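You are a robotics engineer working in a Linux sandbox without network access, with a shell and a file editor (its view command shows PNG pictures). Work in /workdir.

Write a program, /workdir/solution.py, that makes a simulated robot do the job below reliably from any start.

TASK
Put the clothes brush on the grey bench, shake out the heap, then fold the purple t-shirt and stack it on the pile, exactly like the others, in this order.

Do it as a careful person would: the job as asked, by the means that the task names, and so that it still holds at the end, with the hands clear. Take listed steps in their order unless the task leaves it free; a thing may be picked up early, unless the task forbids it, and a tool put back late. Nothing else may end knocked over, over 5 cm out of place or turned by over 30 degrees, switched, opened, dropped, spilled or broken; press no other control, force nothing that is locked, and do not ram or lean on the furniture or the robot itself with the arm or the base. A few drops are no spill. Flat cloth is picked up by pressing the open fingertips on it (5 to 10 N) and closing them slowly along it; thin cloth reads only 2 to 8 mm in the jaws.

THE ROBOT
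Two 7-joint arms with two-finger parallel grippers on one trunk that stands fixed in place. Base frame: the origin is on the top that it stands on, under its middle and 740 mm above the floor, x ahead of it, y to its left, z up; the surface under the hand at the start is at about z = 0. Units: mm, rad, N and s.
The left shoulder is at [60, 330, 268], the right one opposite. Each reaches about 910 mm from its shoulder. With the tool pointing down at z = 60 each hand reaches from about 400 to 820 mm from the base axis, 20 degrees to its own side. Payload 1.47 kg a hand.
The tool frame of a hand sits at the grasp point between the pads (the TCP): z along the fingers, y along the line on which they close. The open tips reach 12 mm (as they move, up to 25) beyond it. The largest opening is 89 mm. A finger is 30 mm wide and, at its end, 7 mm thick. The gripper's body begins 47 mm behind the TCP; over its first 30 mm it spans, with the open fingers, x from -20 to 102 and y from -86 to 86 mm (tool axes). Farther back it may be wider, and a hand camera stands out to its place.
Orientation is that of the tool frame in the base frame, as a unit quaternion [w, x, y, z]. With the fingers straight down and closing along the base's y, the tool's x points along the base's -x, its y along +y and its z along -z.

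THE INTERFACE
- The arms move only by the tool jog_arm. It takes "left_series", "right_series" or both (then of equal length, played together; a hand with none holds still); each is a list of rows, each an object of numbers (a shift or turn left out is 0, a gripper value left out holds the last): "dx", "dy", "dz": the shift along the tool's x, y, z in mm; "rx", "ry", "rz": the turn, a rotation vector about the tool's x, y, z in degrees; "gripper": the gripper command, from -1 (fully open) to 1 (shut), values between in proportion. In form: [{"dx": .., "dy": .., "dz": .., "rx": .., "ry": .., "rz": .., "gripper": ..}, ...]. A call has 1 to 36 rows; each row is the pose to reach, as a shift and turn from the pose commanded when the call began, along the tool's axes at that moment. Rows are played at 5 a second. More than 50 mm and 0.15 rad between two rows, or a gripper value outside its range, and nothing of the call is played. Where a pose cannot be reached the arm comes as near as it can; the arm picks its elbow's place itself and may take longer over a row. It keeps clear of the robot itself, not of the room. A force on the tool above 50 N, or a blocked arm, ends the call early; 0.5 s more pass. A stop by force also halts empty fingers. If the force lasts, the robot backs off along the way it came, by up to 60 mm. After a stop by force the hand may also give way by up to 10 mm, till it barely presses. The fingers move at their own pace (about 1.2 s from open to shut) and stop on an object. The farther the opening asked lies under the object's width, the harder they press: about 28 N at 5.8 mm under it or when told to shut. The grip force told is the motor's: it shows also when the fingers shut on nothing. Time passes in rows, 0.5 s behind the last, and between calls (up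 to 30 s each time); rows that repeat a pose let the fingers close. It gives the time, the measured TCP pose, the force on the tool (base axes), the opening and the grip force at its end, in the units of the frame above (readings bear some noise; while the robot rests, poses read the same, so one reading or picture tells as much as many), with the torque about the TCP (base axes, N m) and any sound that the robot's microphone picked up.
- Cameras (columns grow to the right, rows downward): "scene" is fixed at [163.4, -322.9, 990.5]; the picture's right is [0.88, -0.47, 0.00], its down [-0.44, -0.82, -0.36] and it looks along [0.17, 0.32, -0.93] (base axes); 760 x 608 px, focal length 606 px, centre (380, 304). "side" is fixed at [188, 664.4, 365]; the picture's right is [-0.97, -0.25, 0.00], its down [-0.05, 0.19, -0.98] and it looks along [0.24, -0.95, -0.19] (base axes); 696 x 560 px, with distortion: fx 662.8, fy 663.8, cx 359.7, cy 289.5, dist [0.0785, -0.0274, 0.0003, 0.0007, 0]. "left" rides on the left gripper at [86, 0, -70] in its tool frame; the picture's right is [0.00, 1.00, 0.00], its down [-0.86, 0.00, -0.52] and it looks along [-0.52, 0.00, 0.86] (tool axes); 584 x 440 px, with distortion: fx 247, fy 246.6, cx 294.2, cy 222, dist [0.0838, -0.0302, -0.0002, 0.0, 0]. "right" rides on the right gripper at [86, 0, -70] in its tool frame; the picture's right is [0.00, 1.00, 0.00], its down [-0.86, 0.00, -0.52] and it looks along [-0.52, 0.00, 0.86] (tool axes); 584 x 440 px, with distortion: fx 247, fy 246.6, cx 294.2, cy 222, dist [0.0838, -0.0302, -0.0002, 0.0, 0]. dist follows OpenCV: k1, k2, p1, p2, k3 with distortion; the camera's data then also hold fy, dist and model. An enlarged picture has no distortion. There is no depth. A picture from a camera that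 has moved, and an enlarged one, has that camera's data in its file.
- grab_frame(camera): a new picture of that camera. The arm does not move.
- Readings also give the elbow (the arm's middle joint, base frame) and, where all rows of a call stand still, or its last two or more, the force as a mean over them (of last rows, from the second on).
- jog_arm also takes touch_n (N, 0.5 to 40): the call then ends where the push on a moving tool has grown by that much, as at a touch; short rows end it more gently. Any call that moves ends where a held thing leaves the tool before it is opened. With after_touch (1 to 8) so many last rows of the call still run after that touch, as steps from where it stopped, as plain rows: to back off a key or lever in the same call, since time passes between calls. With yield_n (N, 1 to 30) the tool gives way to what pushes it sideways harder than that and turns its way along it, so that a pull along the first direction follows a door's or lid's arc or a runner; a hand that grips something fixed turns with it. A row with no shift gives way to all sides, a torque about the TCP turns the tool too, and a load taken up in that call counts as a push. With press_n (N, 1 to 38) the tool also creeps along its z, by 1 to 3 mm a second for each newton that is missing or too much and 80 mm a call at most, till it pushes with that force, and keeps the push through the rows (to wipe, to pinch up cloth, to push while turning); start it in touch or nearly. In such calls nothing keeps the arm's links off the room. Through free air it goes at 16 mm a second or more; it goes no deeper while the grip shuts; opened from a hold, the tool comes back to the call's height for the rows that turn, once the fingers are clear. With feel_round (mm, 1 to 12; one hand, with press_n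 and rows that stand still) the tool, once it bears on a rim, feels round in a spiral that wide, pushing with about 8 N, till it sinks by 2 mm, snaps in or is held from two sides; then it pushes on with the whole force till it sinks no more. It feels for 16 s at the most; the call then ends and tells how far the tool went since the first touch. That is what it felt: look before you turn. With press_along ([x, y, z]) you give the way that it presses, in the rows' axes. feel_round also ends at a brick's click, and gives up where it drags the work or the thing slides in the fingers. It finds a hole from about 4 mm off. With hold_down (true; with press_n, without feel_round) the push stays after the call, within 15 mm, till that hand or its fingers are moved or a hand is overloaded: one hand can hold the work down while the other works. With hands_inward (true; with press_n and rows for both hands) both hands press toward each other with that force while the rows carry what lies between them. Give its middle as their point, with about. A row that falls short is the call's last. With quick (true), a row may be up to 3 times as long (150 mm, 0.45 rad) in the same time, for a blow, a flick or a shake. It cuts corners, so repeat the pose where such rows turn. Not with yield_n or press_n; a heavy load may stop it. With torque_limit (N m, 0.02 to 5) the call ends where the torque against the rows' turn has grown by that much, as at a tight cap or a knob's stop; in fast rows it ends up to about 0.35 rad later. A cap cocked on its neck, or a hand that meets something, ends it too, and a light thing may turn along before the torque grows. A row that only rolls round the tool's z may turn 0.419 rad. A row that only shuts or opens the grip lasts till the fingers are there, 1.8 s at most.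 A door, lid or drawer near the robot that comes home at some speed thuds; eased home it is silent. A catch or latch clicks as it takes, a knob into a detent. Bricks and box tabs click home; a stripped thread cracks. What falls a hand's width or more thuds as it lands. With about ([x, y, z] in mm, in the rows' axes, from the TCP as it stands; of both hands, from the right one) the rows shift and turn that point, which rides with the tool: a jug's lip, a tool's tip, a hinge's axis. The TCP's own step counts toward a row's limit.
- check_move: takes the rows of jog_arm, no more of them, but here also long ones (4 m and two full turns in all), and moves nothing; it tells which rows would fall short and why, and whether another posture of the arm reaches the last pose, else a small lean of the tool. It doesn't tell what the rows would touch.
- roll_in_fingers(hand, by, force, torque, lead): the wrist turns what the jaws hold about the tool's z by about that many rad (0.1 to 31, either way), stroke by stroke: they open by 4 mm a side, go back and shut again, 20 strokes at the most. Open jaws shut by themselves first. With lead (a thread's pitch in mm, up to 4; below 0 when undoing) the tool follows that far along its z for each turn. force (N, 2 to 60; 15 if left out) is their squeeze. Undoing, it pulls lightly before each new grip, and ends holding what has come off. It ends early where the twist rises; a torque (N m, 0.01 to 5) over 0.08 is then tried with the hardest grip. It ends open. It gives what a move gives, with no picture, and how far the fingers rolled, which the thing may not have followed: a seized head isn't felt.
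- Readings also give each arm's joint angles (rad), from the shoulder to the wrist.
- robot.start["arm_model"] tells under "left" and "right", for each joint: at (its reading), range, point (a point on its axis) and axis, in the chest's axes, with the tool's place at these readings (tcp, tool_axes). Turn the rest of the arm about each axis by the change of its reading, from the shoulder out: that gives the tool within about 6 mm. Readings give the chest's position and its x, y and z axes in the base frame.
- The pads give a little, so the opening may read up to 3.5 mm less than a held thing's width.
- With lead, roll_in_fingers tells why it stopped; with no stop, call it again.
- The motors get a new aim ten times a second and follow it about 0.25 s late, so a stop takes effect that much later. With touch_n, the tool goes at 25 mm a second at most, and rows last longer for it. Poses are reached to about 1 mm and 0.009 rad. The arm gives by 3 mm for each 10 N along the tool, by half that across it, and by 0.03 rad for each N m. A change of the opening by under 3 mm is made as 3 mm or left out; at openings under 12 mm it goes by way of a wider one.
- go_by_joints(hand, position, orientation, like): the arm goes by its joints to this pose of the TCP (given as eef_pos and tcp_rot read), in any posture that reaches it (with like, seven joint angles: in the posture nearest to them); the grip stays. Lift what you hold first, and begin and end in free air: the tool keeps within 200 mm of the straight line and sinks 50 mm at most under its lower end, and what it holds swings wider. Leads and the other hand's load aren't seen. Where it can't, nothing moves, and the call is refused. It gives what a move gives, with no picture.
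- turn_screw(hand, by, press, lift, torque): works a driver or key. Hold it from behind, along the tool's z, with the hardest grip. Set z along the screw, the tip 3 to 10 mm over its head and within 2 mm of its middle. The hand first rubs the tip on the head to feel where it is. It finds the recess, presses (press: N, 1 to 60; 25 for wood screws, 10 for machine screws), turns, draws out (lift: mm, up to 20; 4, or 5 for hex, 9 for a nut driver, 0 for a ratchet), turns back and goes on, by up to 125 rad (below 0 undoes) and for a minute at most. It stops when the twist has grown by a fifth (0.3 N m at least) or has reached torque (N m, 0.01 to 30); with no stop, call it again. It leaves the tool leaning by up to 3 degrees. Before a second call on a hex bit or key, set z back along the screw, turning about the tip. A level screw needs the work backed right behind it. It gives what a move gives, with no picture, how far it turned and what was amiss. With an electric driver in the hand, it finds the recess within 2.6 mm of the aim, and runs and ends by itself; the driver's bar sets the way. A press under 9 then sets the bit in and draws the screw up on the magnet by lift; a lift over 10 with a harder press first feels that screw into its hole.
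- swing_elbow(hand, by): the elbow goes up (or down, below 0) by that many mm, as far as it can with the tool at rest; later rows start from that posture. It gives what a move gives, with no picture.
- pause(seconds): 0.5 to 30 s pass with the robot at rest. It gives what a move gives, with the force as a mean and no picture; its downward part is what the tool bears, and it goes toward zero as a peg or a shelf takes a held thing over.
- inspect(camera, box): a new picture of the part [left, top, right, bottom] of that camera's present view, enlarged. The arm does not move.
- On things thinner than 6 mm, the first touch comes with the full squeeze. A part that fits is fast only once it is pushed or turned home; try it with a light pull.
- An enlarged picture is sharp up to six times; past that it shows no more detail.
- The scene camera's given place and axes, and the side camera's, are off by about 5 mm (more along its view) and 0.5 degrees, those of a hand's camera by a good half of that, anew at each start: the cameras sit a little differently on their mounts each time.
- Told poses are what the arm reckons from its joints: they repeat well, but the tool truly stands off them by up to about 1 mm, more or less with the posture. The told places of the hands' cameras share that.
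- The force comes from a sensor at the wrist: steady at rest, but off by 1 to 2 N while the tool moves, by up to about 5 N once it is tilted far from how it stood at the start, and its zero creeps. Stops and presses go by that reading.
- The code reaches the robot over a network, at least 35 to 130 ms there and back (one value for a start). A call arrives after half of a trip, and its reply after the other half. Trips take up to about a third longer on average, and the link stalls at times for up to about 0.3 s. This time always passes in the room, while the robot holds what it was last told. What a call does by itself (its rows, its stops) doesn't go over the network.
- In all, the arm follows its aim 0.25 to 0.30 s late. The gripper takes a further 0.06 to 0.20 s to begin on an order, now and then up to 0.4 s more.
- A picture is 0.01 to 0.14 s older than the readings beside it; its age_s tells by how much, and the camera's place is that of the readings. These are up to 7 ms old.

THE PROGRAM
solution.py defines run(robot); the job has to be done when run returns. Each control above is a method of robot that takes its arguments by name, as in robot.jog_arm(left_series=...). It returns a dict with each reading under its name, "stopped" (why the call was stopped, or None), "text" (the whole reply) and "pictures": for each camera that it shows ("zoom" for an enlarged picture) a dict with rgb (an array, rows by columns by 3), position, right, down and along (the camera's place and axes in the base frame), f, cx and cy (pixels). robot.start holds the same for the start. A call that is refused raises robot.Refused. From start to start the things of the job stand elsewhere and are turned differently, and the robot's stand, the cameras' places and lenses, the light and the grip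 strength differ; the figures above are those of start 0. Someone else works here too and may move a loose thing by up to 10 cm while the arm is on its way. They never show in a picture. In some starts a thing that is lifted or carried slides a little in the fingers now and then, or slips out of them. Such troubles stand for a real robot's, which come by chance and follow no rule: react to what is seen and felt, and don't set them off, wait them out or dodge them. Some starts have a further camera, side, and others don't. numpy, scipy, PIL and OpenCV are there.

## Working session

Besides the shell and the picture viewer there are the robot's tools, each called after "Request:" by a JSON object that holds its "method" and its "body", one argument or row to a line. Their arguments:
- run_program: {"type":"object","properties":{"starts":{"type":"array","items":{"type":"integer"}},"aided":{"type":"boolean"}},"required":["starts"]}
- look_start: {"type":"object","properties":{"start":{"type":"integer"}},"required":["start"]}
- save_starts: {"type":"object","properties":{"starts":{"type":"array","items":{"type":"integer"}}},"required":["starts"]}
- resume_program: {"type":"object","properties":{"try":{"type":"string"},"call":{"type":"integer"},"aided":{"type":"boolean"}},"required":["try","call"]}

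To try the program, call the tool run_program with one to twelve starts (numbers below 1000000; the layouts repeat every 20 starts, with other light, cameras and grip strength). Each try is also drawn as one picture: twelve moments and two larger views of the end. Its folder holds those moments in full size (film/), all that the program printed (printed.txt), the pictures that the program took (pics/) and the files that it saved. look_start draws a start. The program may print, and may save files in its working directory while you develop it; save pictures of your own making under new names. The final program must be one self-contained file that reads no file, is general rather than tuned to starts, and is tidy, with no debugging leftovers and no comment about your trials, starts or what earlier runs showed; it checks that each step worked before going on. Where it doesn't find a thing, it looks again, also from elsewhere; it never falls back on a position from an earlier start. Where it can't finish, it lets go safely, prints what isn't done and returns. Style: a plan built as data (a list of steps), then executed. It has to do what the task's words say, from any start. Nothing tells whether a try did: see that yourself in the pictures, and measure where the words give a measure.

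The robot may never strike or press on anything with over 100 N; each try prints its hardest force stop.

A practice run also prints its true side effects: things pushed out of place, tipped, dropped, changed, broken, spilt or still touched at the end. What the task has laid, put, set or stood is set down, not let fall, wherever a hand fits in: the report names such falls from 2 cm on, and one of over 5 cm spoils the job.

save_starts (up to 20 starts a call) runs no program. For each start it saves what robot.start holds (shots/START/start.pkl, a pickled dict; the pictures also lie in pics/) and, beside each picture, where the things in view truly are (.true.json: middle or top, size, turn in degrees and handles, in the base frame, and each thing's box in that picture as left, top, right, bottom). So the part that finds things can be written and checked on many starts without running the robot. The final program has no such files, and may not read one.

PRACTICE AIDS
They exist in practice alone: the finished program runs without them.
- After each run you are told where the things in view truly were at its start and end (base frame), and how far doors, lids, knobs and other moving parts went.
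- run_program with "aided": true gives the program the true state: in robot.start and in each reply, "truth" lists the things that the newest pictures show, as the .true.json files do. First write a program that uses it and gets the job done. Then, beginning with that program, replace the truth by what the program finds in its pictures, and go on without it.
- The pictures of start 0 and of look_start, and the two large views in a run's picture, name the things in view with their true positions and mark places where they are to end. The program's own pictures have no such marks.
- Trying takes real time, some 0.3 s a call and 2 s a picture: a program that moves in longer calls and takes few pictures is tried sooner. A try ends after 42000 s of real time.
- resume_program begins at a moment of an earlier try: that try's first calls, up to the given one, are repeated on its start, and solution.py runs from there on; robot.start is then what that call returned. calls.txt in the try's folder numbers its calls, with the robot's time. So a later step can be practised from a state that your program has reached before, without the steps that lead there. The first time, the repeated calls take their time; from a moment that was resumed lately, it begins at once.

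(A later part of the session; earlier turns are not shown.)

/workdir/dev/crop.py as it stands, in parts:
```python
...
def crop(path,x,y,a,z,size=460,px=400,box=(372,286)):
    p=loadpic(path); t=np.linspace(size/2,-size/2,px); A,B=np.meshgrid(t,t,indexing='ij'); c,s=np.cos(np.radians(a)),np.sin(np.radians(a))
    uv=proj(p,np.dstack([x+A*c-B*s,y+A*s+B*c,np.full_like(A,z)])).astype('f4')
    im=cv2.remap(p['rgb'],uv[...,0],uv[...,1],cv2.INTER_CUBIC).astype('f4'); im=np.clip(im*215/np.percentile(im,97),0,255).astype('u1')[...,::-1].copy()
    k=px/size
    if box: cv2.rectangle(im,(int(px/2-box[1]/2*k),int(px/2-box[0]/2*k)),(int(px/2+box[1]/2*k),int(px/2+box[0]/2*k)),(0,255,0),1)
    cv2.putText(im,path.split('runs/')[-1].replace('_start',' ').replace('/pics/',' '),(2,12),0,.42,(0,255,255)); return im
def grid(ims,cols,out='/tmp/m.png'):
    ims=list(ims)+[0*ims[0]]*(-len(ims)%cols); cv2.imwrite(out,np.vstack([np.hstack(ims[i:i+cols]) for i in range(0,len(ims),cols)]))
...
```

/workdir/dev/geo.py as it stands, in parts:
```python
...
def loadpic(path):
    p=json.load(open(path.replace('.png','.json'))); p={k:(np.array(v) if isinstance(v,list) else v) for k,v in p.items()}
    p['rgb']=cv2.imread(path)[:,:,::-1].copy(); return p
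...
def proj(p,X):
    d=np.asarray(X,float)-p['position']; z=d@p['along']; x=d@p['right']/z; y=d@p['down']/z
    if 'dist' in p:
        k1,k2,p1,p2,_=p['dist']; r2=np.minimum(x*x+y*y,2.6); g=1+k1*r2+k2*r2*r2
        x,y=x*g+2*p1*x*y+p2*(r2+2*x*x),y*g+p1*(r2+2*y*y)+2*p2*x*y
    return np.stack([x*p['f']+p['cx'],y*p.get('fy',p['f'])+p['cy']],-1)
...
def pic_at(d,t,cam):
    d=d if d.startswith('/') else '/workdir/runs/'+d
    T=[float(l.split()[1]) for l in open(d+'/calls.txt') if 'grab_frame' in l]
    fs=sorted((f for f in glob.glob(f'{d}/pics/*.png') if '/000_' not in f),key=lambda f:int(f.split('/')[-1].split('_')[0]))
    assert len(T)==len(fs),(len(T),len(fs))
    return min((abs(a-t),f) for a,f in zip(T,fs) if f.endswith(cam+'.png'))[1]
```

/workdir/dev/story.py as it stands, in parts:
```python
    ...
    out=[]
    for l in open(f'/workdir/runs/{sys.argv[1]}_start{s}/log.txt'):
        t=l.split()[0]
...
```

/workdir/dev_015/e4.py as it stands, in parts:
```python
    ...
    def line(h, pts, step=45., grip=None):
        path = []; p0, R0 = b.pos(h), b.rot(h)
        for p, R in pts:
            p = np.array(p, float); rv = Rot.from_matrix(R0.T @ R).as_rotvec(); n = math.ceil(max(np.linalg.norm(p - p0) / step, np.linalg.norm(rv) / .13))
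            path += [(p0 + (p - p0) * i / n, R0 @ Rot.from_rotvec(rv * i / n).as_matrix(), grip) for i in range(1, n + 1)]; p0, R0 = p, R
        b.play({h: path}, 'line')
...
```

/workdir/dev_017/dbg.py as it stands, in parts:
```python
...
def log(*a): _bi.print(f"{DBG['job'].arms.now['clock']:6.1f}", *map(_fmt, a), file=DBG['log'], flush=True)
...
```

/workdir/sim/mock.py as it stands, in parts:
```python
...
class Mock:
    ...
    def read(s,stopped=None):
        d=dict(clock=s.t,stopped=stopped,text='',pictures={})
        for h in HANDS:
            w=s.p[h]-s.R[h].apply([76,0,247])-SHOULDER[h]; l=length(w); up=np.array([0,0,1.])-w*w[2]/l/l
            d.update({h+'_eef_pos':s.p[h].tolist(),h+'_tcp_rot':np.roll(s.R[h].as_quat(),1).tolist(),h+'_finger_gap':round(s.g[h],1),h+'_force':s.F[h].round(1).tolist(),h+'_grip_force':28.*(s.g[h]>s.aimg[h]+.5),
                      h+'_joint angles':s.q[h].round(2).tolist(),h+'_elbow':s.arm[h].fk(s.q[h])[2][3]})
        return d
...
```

```bash
cd /workdir && cat dev/crop.py dev/dm.py dev/after.py | head -90; grep -n "SHOT" runs/017_start60/log.txt; ls runs/017_start60/pics | tail -40
```

```text
# crop.py cols size(mm) px  spec...   spec = runDir:pic:x:y:angle:z   (angle direction is drawn UP)
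import sys; sys.path.insert(0,'/workdir/dev')
from geo import *
def crop(path,x,y,a,z,size=460,px=400,box=(372,286)):
    p=loadpic(path); t=np.linspace(size/2,-size/2,px); A,B=np.meshgrid(t,t,indexing='ij'); c,s=np.cos(np.radians(a)),np.sin(np.radians(a))
    uv=proj(p,np.dstack([x+A*c-B*s,y+A*s+B*c,np.full_like(A,z)])).astype('f4')
    im=cv2.remap(p['rgb'],uv[...,0],uv[...,1],cv2.INTER_CUBIC).astype('f4'); im=np.clip(im*215/np.percentile(im,97),0,255).astype('u1')[...,::-1].copy()
    k=px/size
    if box: cv2.rectangle(im,(int(px/2-box[1]/2*k),int(px/2-box[0]/2*k)),(int(px/2+box[1]/2*k),int(px/2+box[0]/2*k)),(0,255,0),1)
    cv2.putText(im,path.split('runs/')[-1].replace('_start',' ').replace('/pics/',' '),(2,12),0,.42,(0,255,255)); return im
def grid(ims,cols,out='/tmp/m.png'):
    ims=list(ims)+[0*ims[0]]*(-len(ims)%cols); cv2.imwrite(out,np.vstack([np.hstack(ims[i:i+cols]) for i in range(0,len(ims),cols)]))
if __name__=='__main__':
    cols,size,px=map(int,sys.argv[1:4]); ims=[]
    for sp in sys.argv[4:]:
        d,n,*v=sp.split(':'); ims.append(crop(pic_at(d,float(n[1:]),{'l':'left','r':'right','s':'scene'}[n[0]]) if n[0] in 'lrs' else glob.glob(f'/workdir/runs/{d}/pics/{n}_*.png')[0],*map(float,v),size,px))
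    grid(ims,cols)
# dm.py width cols run start...  : the fit pictures of starts, one row each
import sys,glob,cv2,numpy as np,re
w,cols,run=int(sys.argv[1]),int(sys.argv[2]),sys.argv[3]; ims=[]
for s in sys.argv[4:]:
    d=f'/workdir/runs/{run}_start{s}'; ns=[int(l.split()[2]) for l in open(d+'/log.txt') if ' FIT ' in l]; row=[]
    for n in ns:
        im=cv2.imread(f'{d}/d{n:02d}.png'); im=cv2.resize(im,(w,int(w*.64)),interpolation=cv2.INTER_AREA); cv2.putText(im,s,(3,int(w*.62)),0,.6,(0,255,255),2); row.append(im)
    ims+=row+[np.zeros((int(w*.64),w,3),'u1')]*(-len(row)%cols)
cv2.imwrite('/tmp/m.png',np.vstack([np.hstack(ims[i:i+cols]) for i in range(0,len(ims),cols)]))
# after.py run kind w cols: fit pictures after lay_away / lay_toward
import sys,glob,cv2,numpy as np,re
run,kind,w,cols=sys.argv[1],sys.argv[2],int(sys.argv[3]),int(sys.argv[4]); ims=[]
for d in sorted(glob.glob(f'/workdir/runs/{run}_start*')):
    last=None
    for l in open(d+'/log.txt'):
        if '> lay_' in l: last=l.split()[2]
        if ' FIT ' in l and last=='lay_'+kind:
            last=None; im=cv2.imread(f'{d}/d{int(l.split()[2]):02d}.png'); im=im[:int(im.shape[0]*(.75 if kind=='away' else .85)),:int(im.shape[1]*.8)]
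            im=cv2.resize(im,(w,int(w*(.6 if kind=='away' else .68))),interpolation=cv2.INTER_AREA); cv2.putText(im,d[-2:],(3,im.shape[0]-4),0,.6,(0,255,255),2); ims.append(im)
ims+=[0*ims[0]]*(-len(ims)%cols)
cv2.imwrite('/tmp/m.png',np.vstack([np.hstack(ims[i:i+cols]) for i in range(0,len(ims),cols)]))
56:  92.5 SHOT 1 see_shirt
69: 116.7 SHOT 2 shake_and_trail
76: 129.6 SHOT 3 see_shirt
90: 155.7 SHOT 4 shake_and_trail
105: 188.0 SHOT 5 stretch
116: 205.6 SHOT 6 see_shirt
132: 229.5 SHOT 7 stretch
142: 247.0 SHOT 8 see_shirt
154: 264.8 SHOT 9 stretch
161: 280.3 SHOT 10 see_shirt
172: 297.6 SHOT 11 stretch
180: 314.1 SHOT 12 see_shirt
195: 333.9 SHOT 13 see_shirt
214: 354.5 SHOT 14 scoop
222: 365.6 SHOT 15 scoop
229: 371.9 SHOT 16 see_collar
237: 388.1 SHOT 17 see_packet
258: 411.2 SHOT 18 scoop
267: 425.8 SHOT 19 hang
271: 430.5 SHOT 20 laid
282: 443.5 SHOT 21 see_packet
294: 453.9 SHOT 22 see_packet
308: 464.6 SHOT 23 see_packet
322: 474.6 SHOT 24 see_packet
333: 484.7 SHOT 25 see_packet
347: 505.7 SHOT 26 see_packet
276_right.json
276_right.png
277_scene.json
277_scene.png
278_side.json
278_side.png
283_right.json
283_right.png
284_scene.json
284_scene.png
285_side.json
285_side.png
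292_right.json
292_right.png
293_scene.json
293_scene.png
294_side.json
294_side.png
301_right.json
301_right.png
302_scene.json
302_scene.png
303_side.json
303_side.png
308_right.json
308_right.png
309_scene.json
309_scene.png
310_side.json
310_side.png
317_right.json
317_right.png
318_scene.json
318_scene.png
319_side.json
319_side.png
323_right.json
323_right.png
341_left.json
341_left.png
```

```bash
cd /workdir && cat dev/geo.py; cat > dev/endgame.py <<'E'
# endgame.py run starts... : for each start: packet on the bench, hang (side cam), laid (side cam), released (hand cam)
import sys,re; sys.path.insert(0,'/workdir/dev')
from crop import *
def info(d):
    L=open(f'/workdir/runs/{d}/log.txt').read().split('\n'); ev=[]; pile=None
    for l in L:
        if '< find' in l and ', 44.0)' in l:
            v=[float(x) for x in re.findall(r'-?[\d.]+',l)]; pile=(v[1],v[2],v[5])
        if 'SHOT' in l: w=l.split(); ev.append((w[3],float(w[0]),int(w[2]),pile))
    return ev
if __name__=='__main__':
    run=sys.argv[1]; ims=[]; px=380
    for s in sys.argv[2:]:
        d=f'{run}_start{s}'; ev=info(d); k=[i for i,e in enumerate(ev) if e[0]=='hang'][0]
        b=[e for e in ev[:k] if e[0]=='see_packet'][-1]; r=ev[k+2]
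        ims.append(crop(pic_at(d,b[1],'left'),385,90,90,15,480,px))
        ims.append(crop(pic_at(d,ev[k-1][1],'scene'),385,90,90,15,480,px))
        ims.append(crop(pic_at(d,r[1],'right'),*r[3],60,480,px))
        ims.append(crop(pic_at(d,ev[k+3][1],'right'),r[3][0]+60*np.cos(np.radians(r[3][2])),r[3][1]+60*np.sin(np.radians(r[3][2])),r[3][2],60,480,px) if len(ev)>k+3 else 0*ims[-1])
    grid(ims,4)
E
python3 dev/endgame.py 017 60 61 63 66
```

```text
import json,glob,pickle,numpy as np,cv2
def truth(s):
    T={}
    for f in glob.glob(f'/workdir/shots/{s}/pics/*.true.json'):
        for t in json.load(open(f))['things']: T[t['name']]=t
    return T
def start(s): return pickle.load(open(f'/workdir/shots/{s}/start.pkl','rb'))
def loadpic(path):
    p=json.load(open(path.replace('.png','.json'))); p={k:(np.array(v) if isinstance(v,list) else v) for k,v in p.items()}
    p['rgb']=cv2.imread(path)[:,:,::-1].copy(); return p
def rays(p,uv):
    uv=np.asarray(uv,float).reshape(-1,2)
    K=np.array([[p['f'],0,p['cx']],[0,p.get('fy',p['f']),p['cy']],[0,0,1.]])
    n=cv2.undistortPoints(uv[:,None],K,np.array(p.get('dist',np.zeros(5)),float))[:,0]
    return n[:,:1]*p['right']+n[:,1:]*p['down']+p['along']
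def proj(p,X):
    d=np.asarray(X,float)-p['position']; z=d@p['along']; x=d@p['right']/z; y=d@p['down']/z
    if 'dist' in p:
        k1,k2,p1,p2,_=p['dist']; r2=np.minimum(x*x+y*y,2.6); g=1+k1*r2+k2*r2*r2
        x,y=x*g+2*p1*x*y+p2*(r2+2*x*x),y*g+p1*(r2+2*y*y)+2*p2*x*y
    return np.stack([x*p['f']+p['cx'],y*p.get('fy',p['f'])+p['cy']],-1)
def ortho(p,z=0,x=(-150,800),y=(-1000,900),res=2.):
    X,Y=np.meshgrid(np.arange(x[1],x[0],-res),np.arange(y[1],y[0],-res),indexing='ij')
    uv=proj(p,np.stack([X,Y,np.full_like(X,z)],-1)).astype(np.float32)
    return cv2.remap(p['rgb'],uv[...,0],uv[...,1],cv2.INTER_LINEAR)
def pic_at(d,t,cam):
    d=d if d.startswith('/') else '/workdir/runs/'+d
    T=[float(l.split()[1]) for l in open(d+'/calls.txt') if 'grab_frame' in l]
    fs=sorted((f for f in glob.glob(f'{d}/pics/*.png') if '/000_' not in f),key=lambda f:int(f.split('/')[-1].split('_')[0]))
    assert len(T)==len(fs),(len(T),len(fs))
    return min((abs(a-t),f) for a,f in zip(T,fs) if f.endswith(cam+'.png'))[1]
```

View /tmp/m.png

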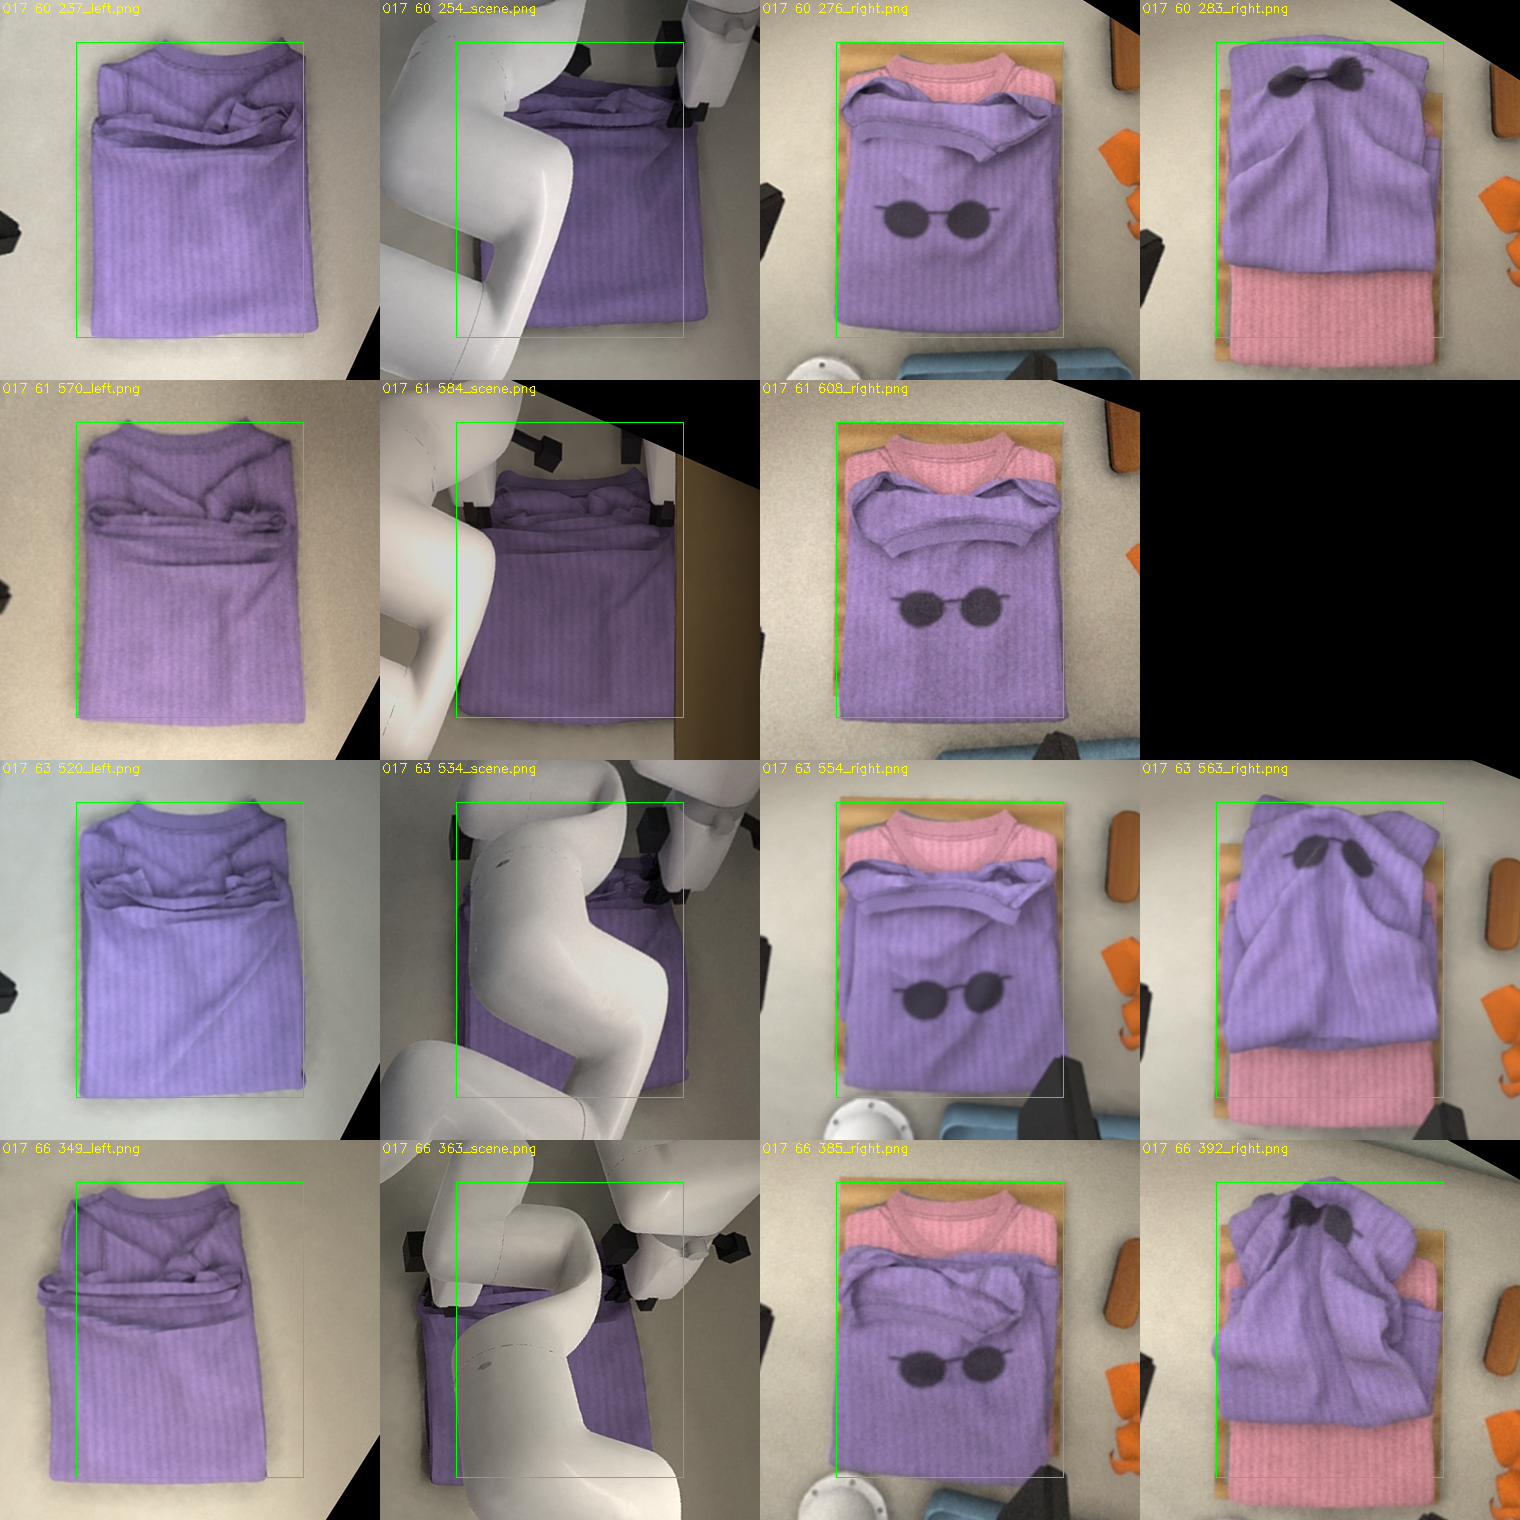

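```bash
cd /workdir && python3 dev/endgame.py 017 68 70 71 74 && cp /tmp/m.png /tmp/m1.png && python3 dev/endgame.py 017 78 79
```

```text
(no output)
```

View /tmp/m1.png

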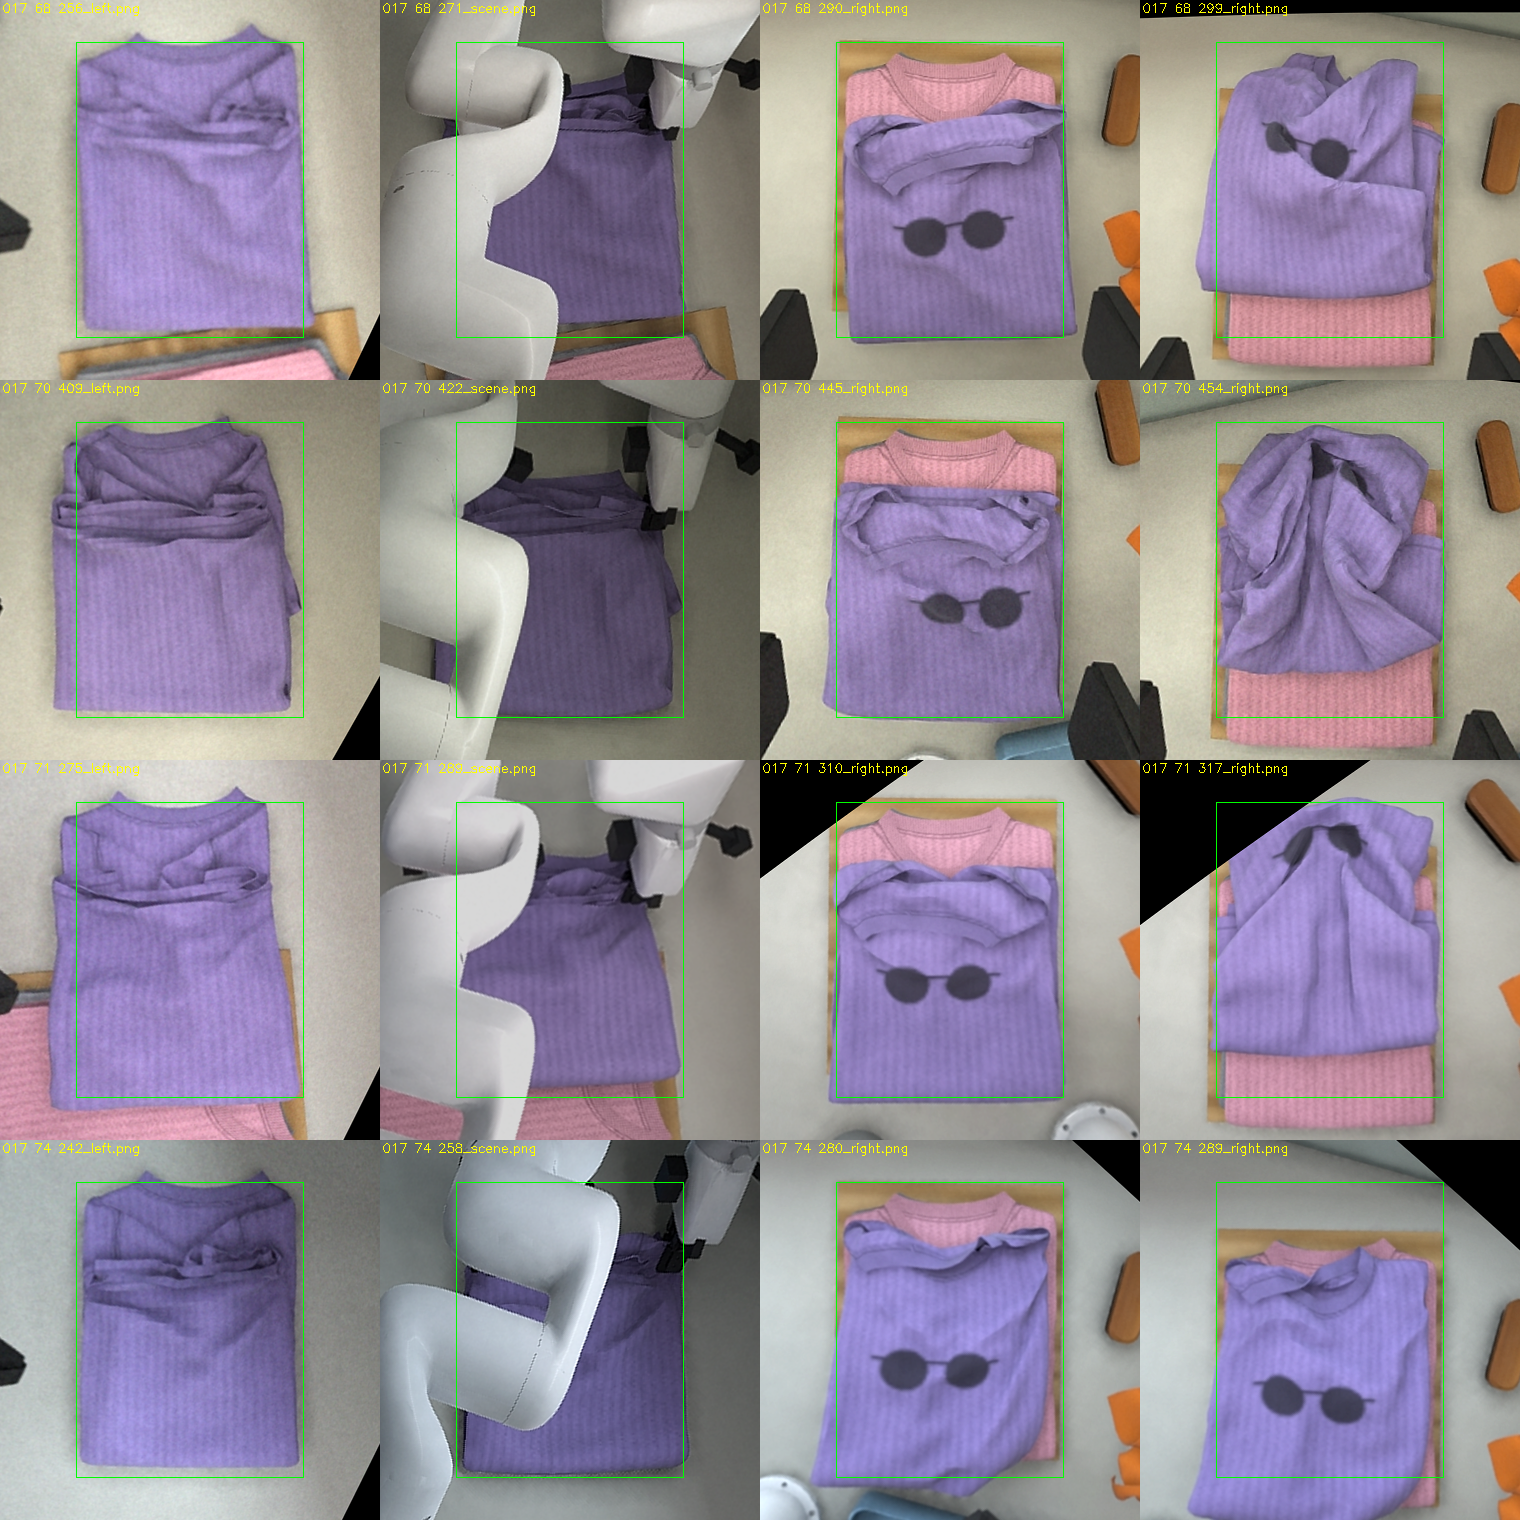

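View /tmp/m.png

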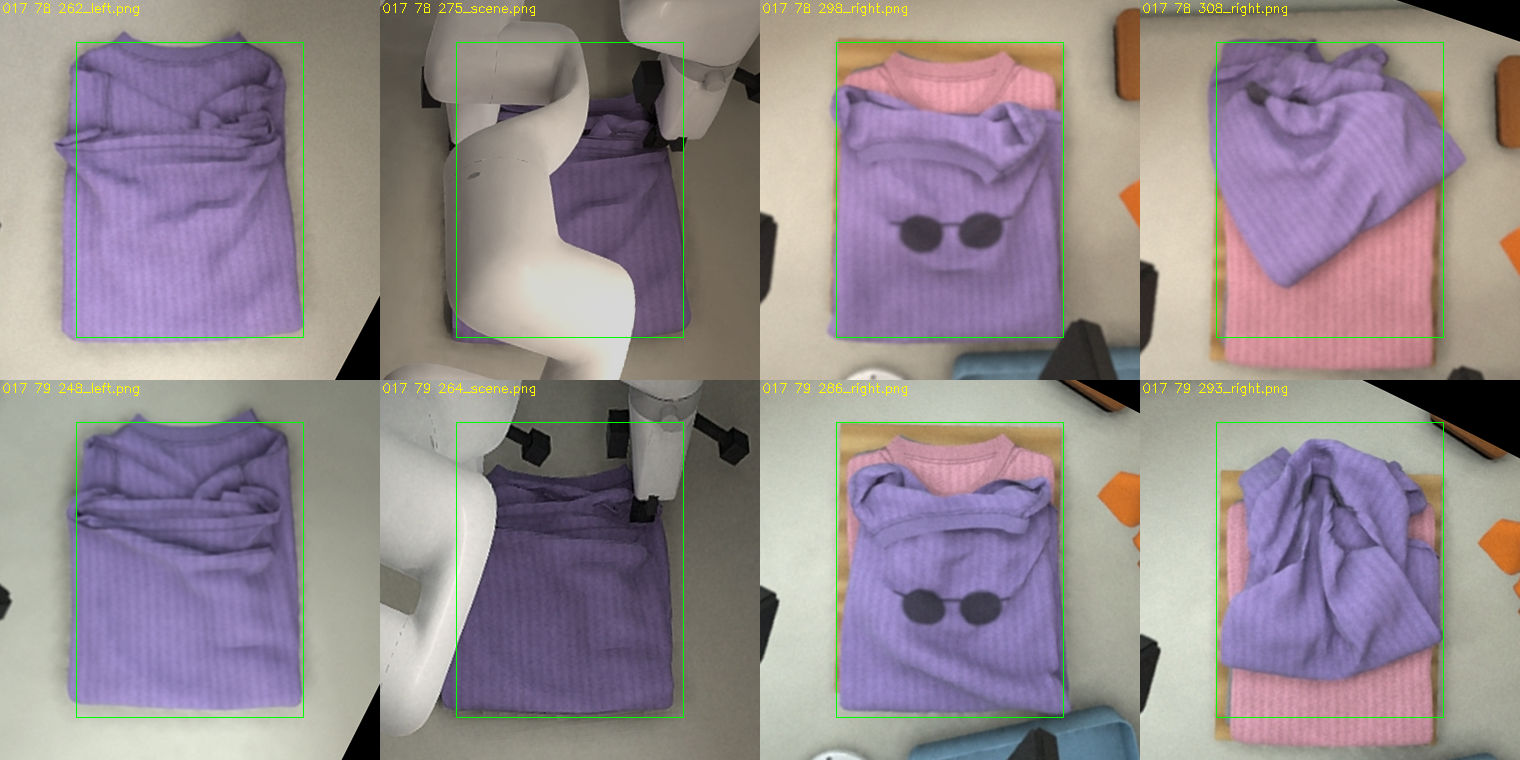

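```bash
cd /workdir && cat > dev/sidev.py <<'E'
# sidev.py run starts... : side camera crops about the pile at 'laid' and after release
import sys; sys.path.insert(0,'/workdir/dev')
from endgame import *
def side(d,t,pile,cam='side',px=600):
    p=loadpic(pic_at(d,t,cam)); x,y,a=pile; u=np.array([np.cos(np.radians(a)),np.sin(np.radians(a)),0]); c=np.array([x,y,0])
    A,Z=np.meshgrid(np.linspace(240,-240,px),np.linspace(200,-20,int(px*220/480)))
    uv=proj(p,c+A[...,None]*u+Z[...,None]*[0,0,1]).astype('f4'); im=cv2.remap(p['rgb'],uv[...,0],uv[...,1],cv2.INTER_CUBIC).astype('f4'); im=np.clip(im*215/np.percentile(im,97),0,255).astype('u1')[...,::-1].copy()
    k=px/480
    for z in (44,75,100): cv2.line(im,(0,int((200-z)*k)),(12,int((200-z)*k)),(0,255,0)); cv2.line(im,(px-12,int((200-z)*k)),(px,int((200-z)*k)),(0,255,0))
    for al in range(-200,201,50): cv2.line(im,(int((240-al)*k),im.shape[0]-10),(int((240-al)*k),im.shape[0]),(0,255,0))
    cv2.putText(im,f'{d} {t}',(2,12),0,.42,(0,255,255)); return im
if __name__=='__main__':
    ims=[]
    for s in sys.argv[2:]:
        d=f'{sys.argv[1]}_start{s}'; ev=info(d); k=[i for i,e in enumerate(ev) if e[0]=='hang'][0]
        if not glob.glob(f'/workdir/runs/{d}/pics/*side.png'): continue
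        ims+=[side(d,ev[k+j][1],ev[k+2][3]) for j in (1,2)]
    grid(ims,2)
E
python3 dev/sidev.py 017 60 61 63 66 68 70 71 74 78 79
```

```text
(no output)
```

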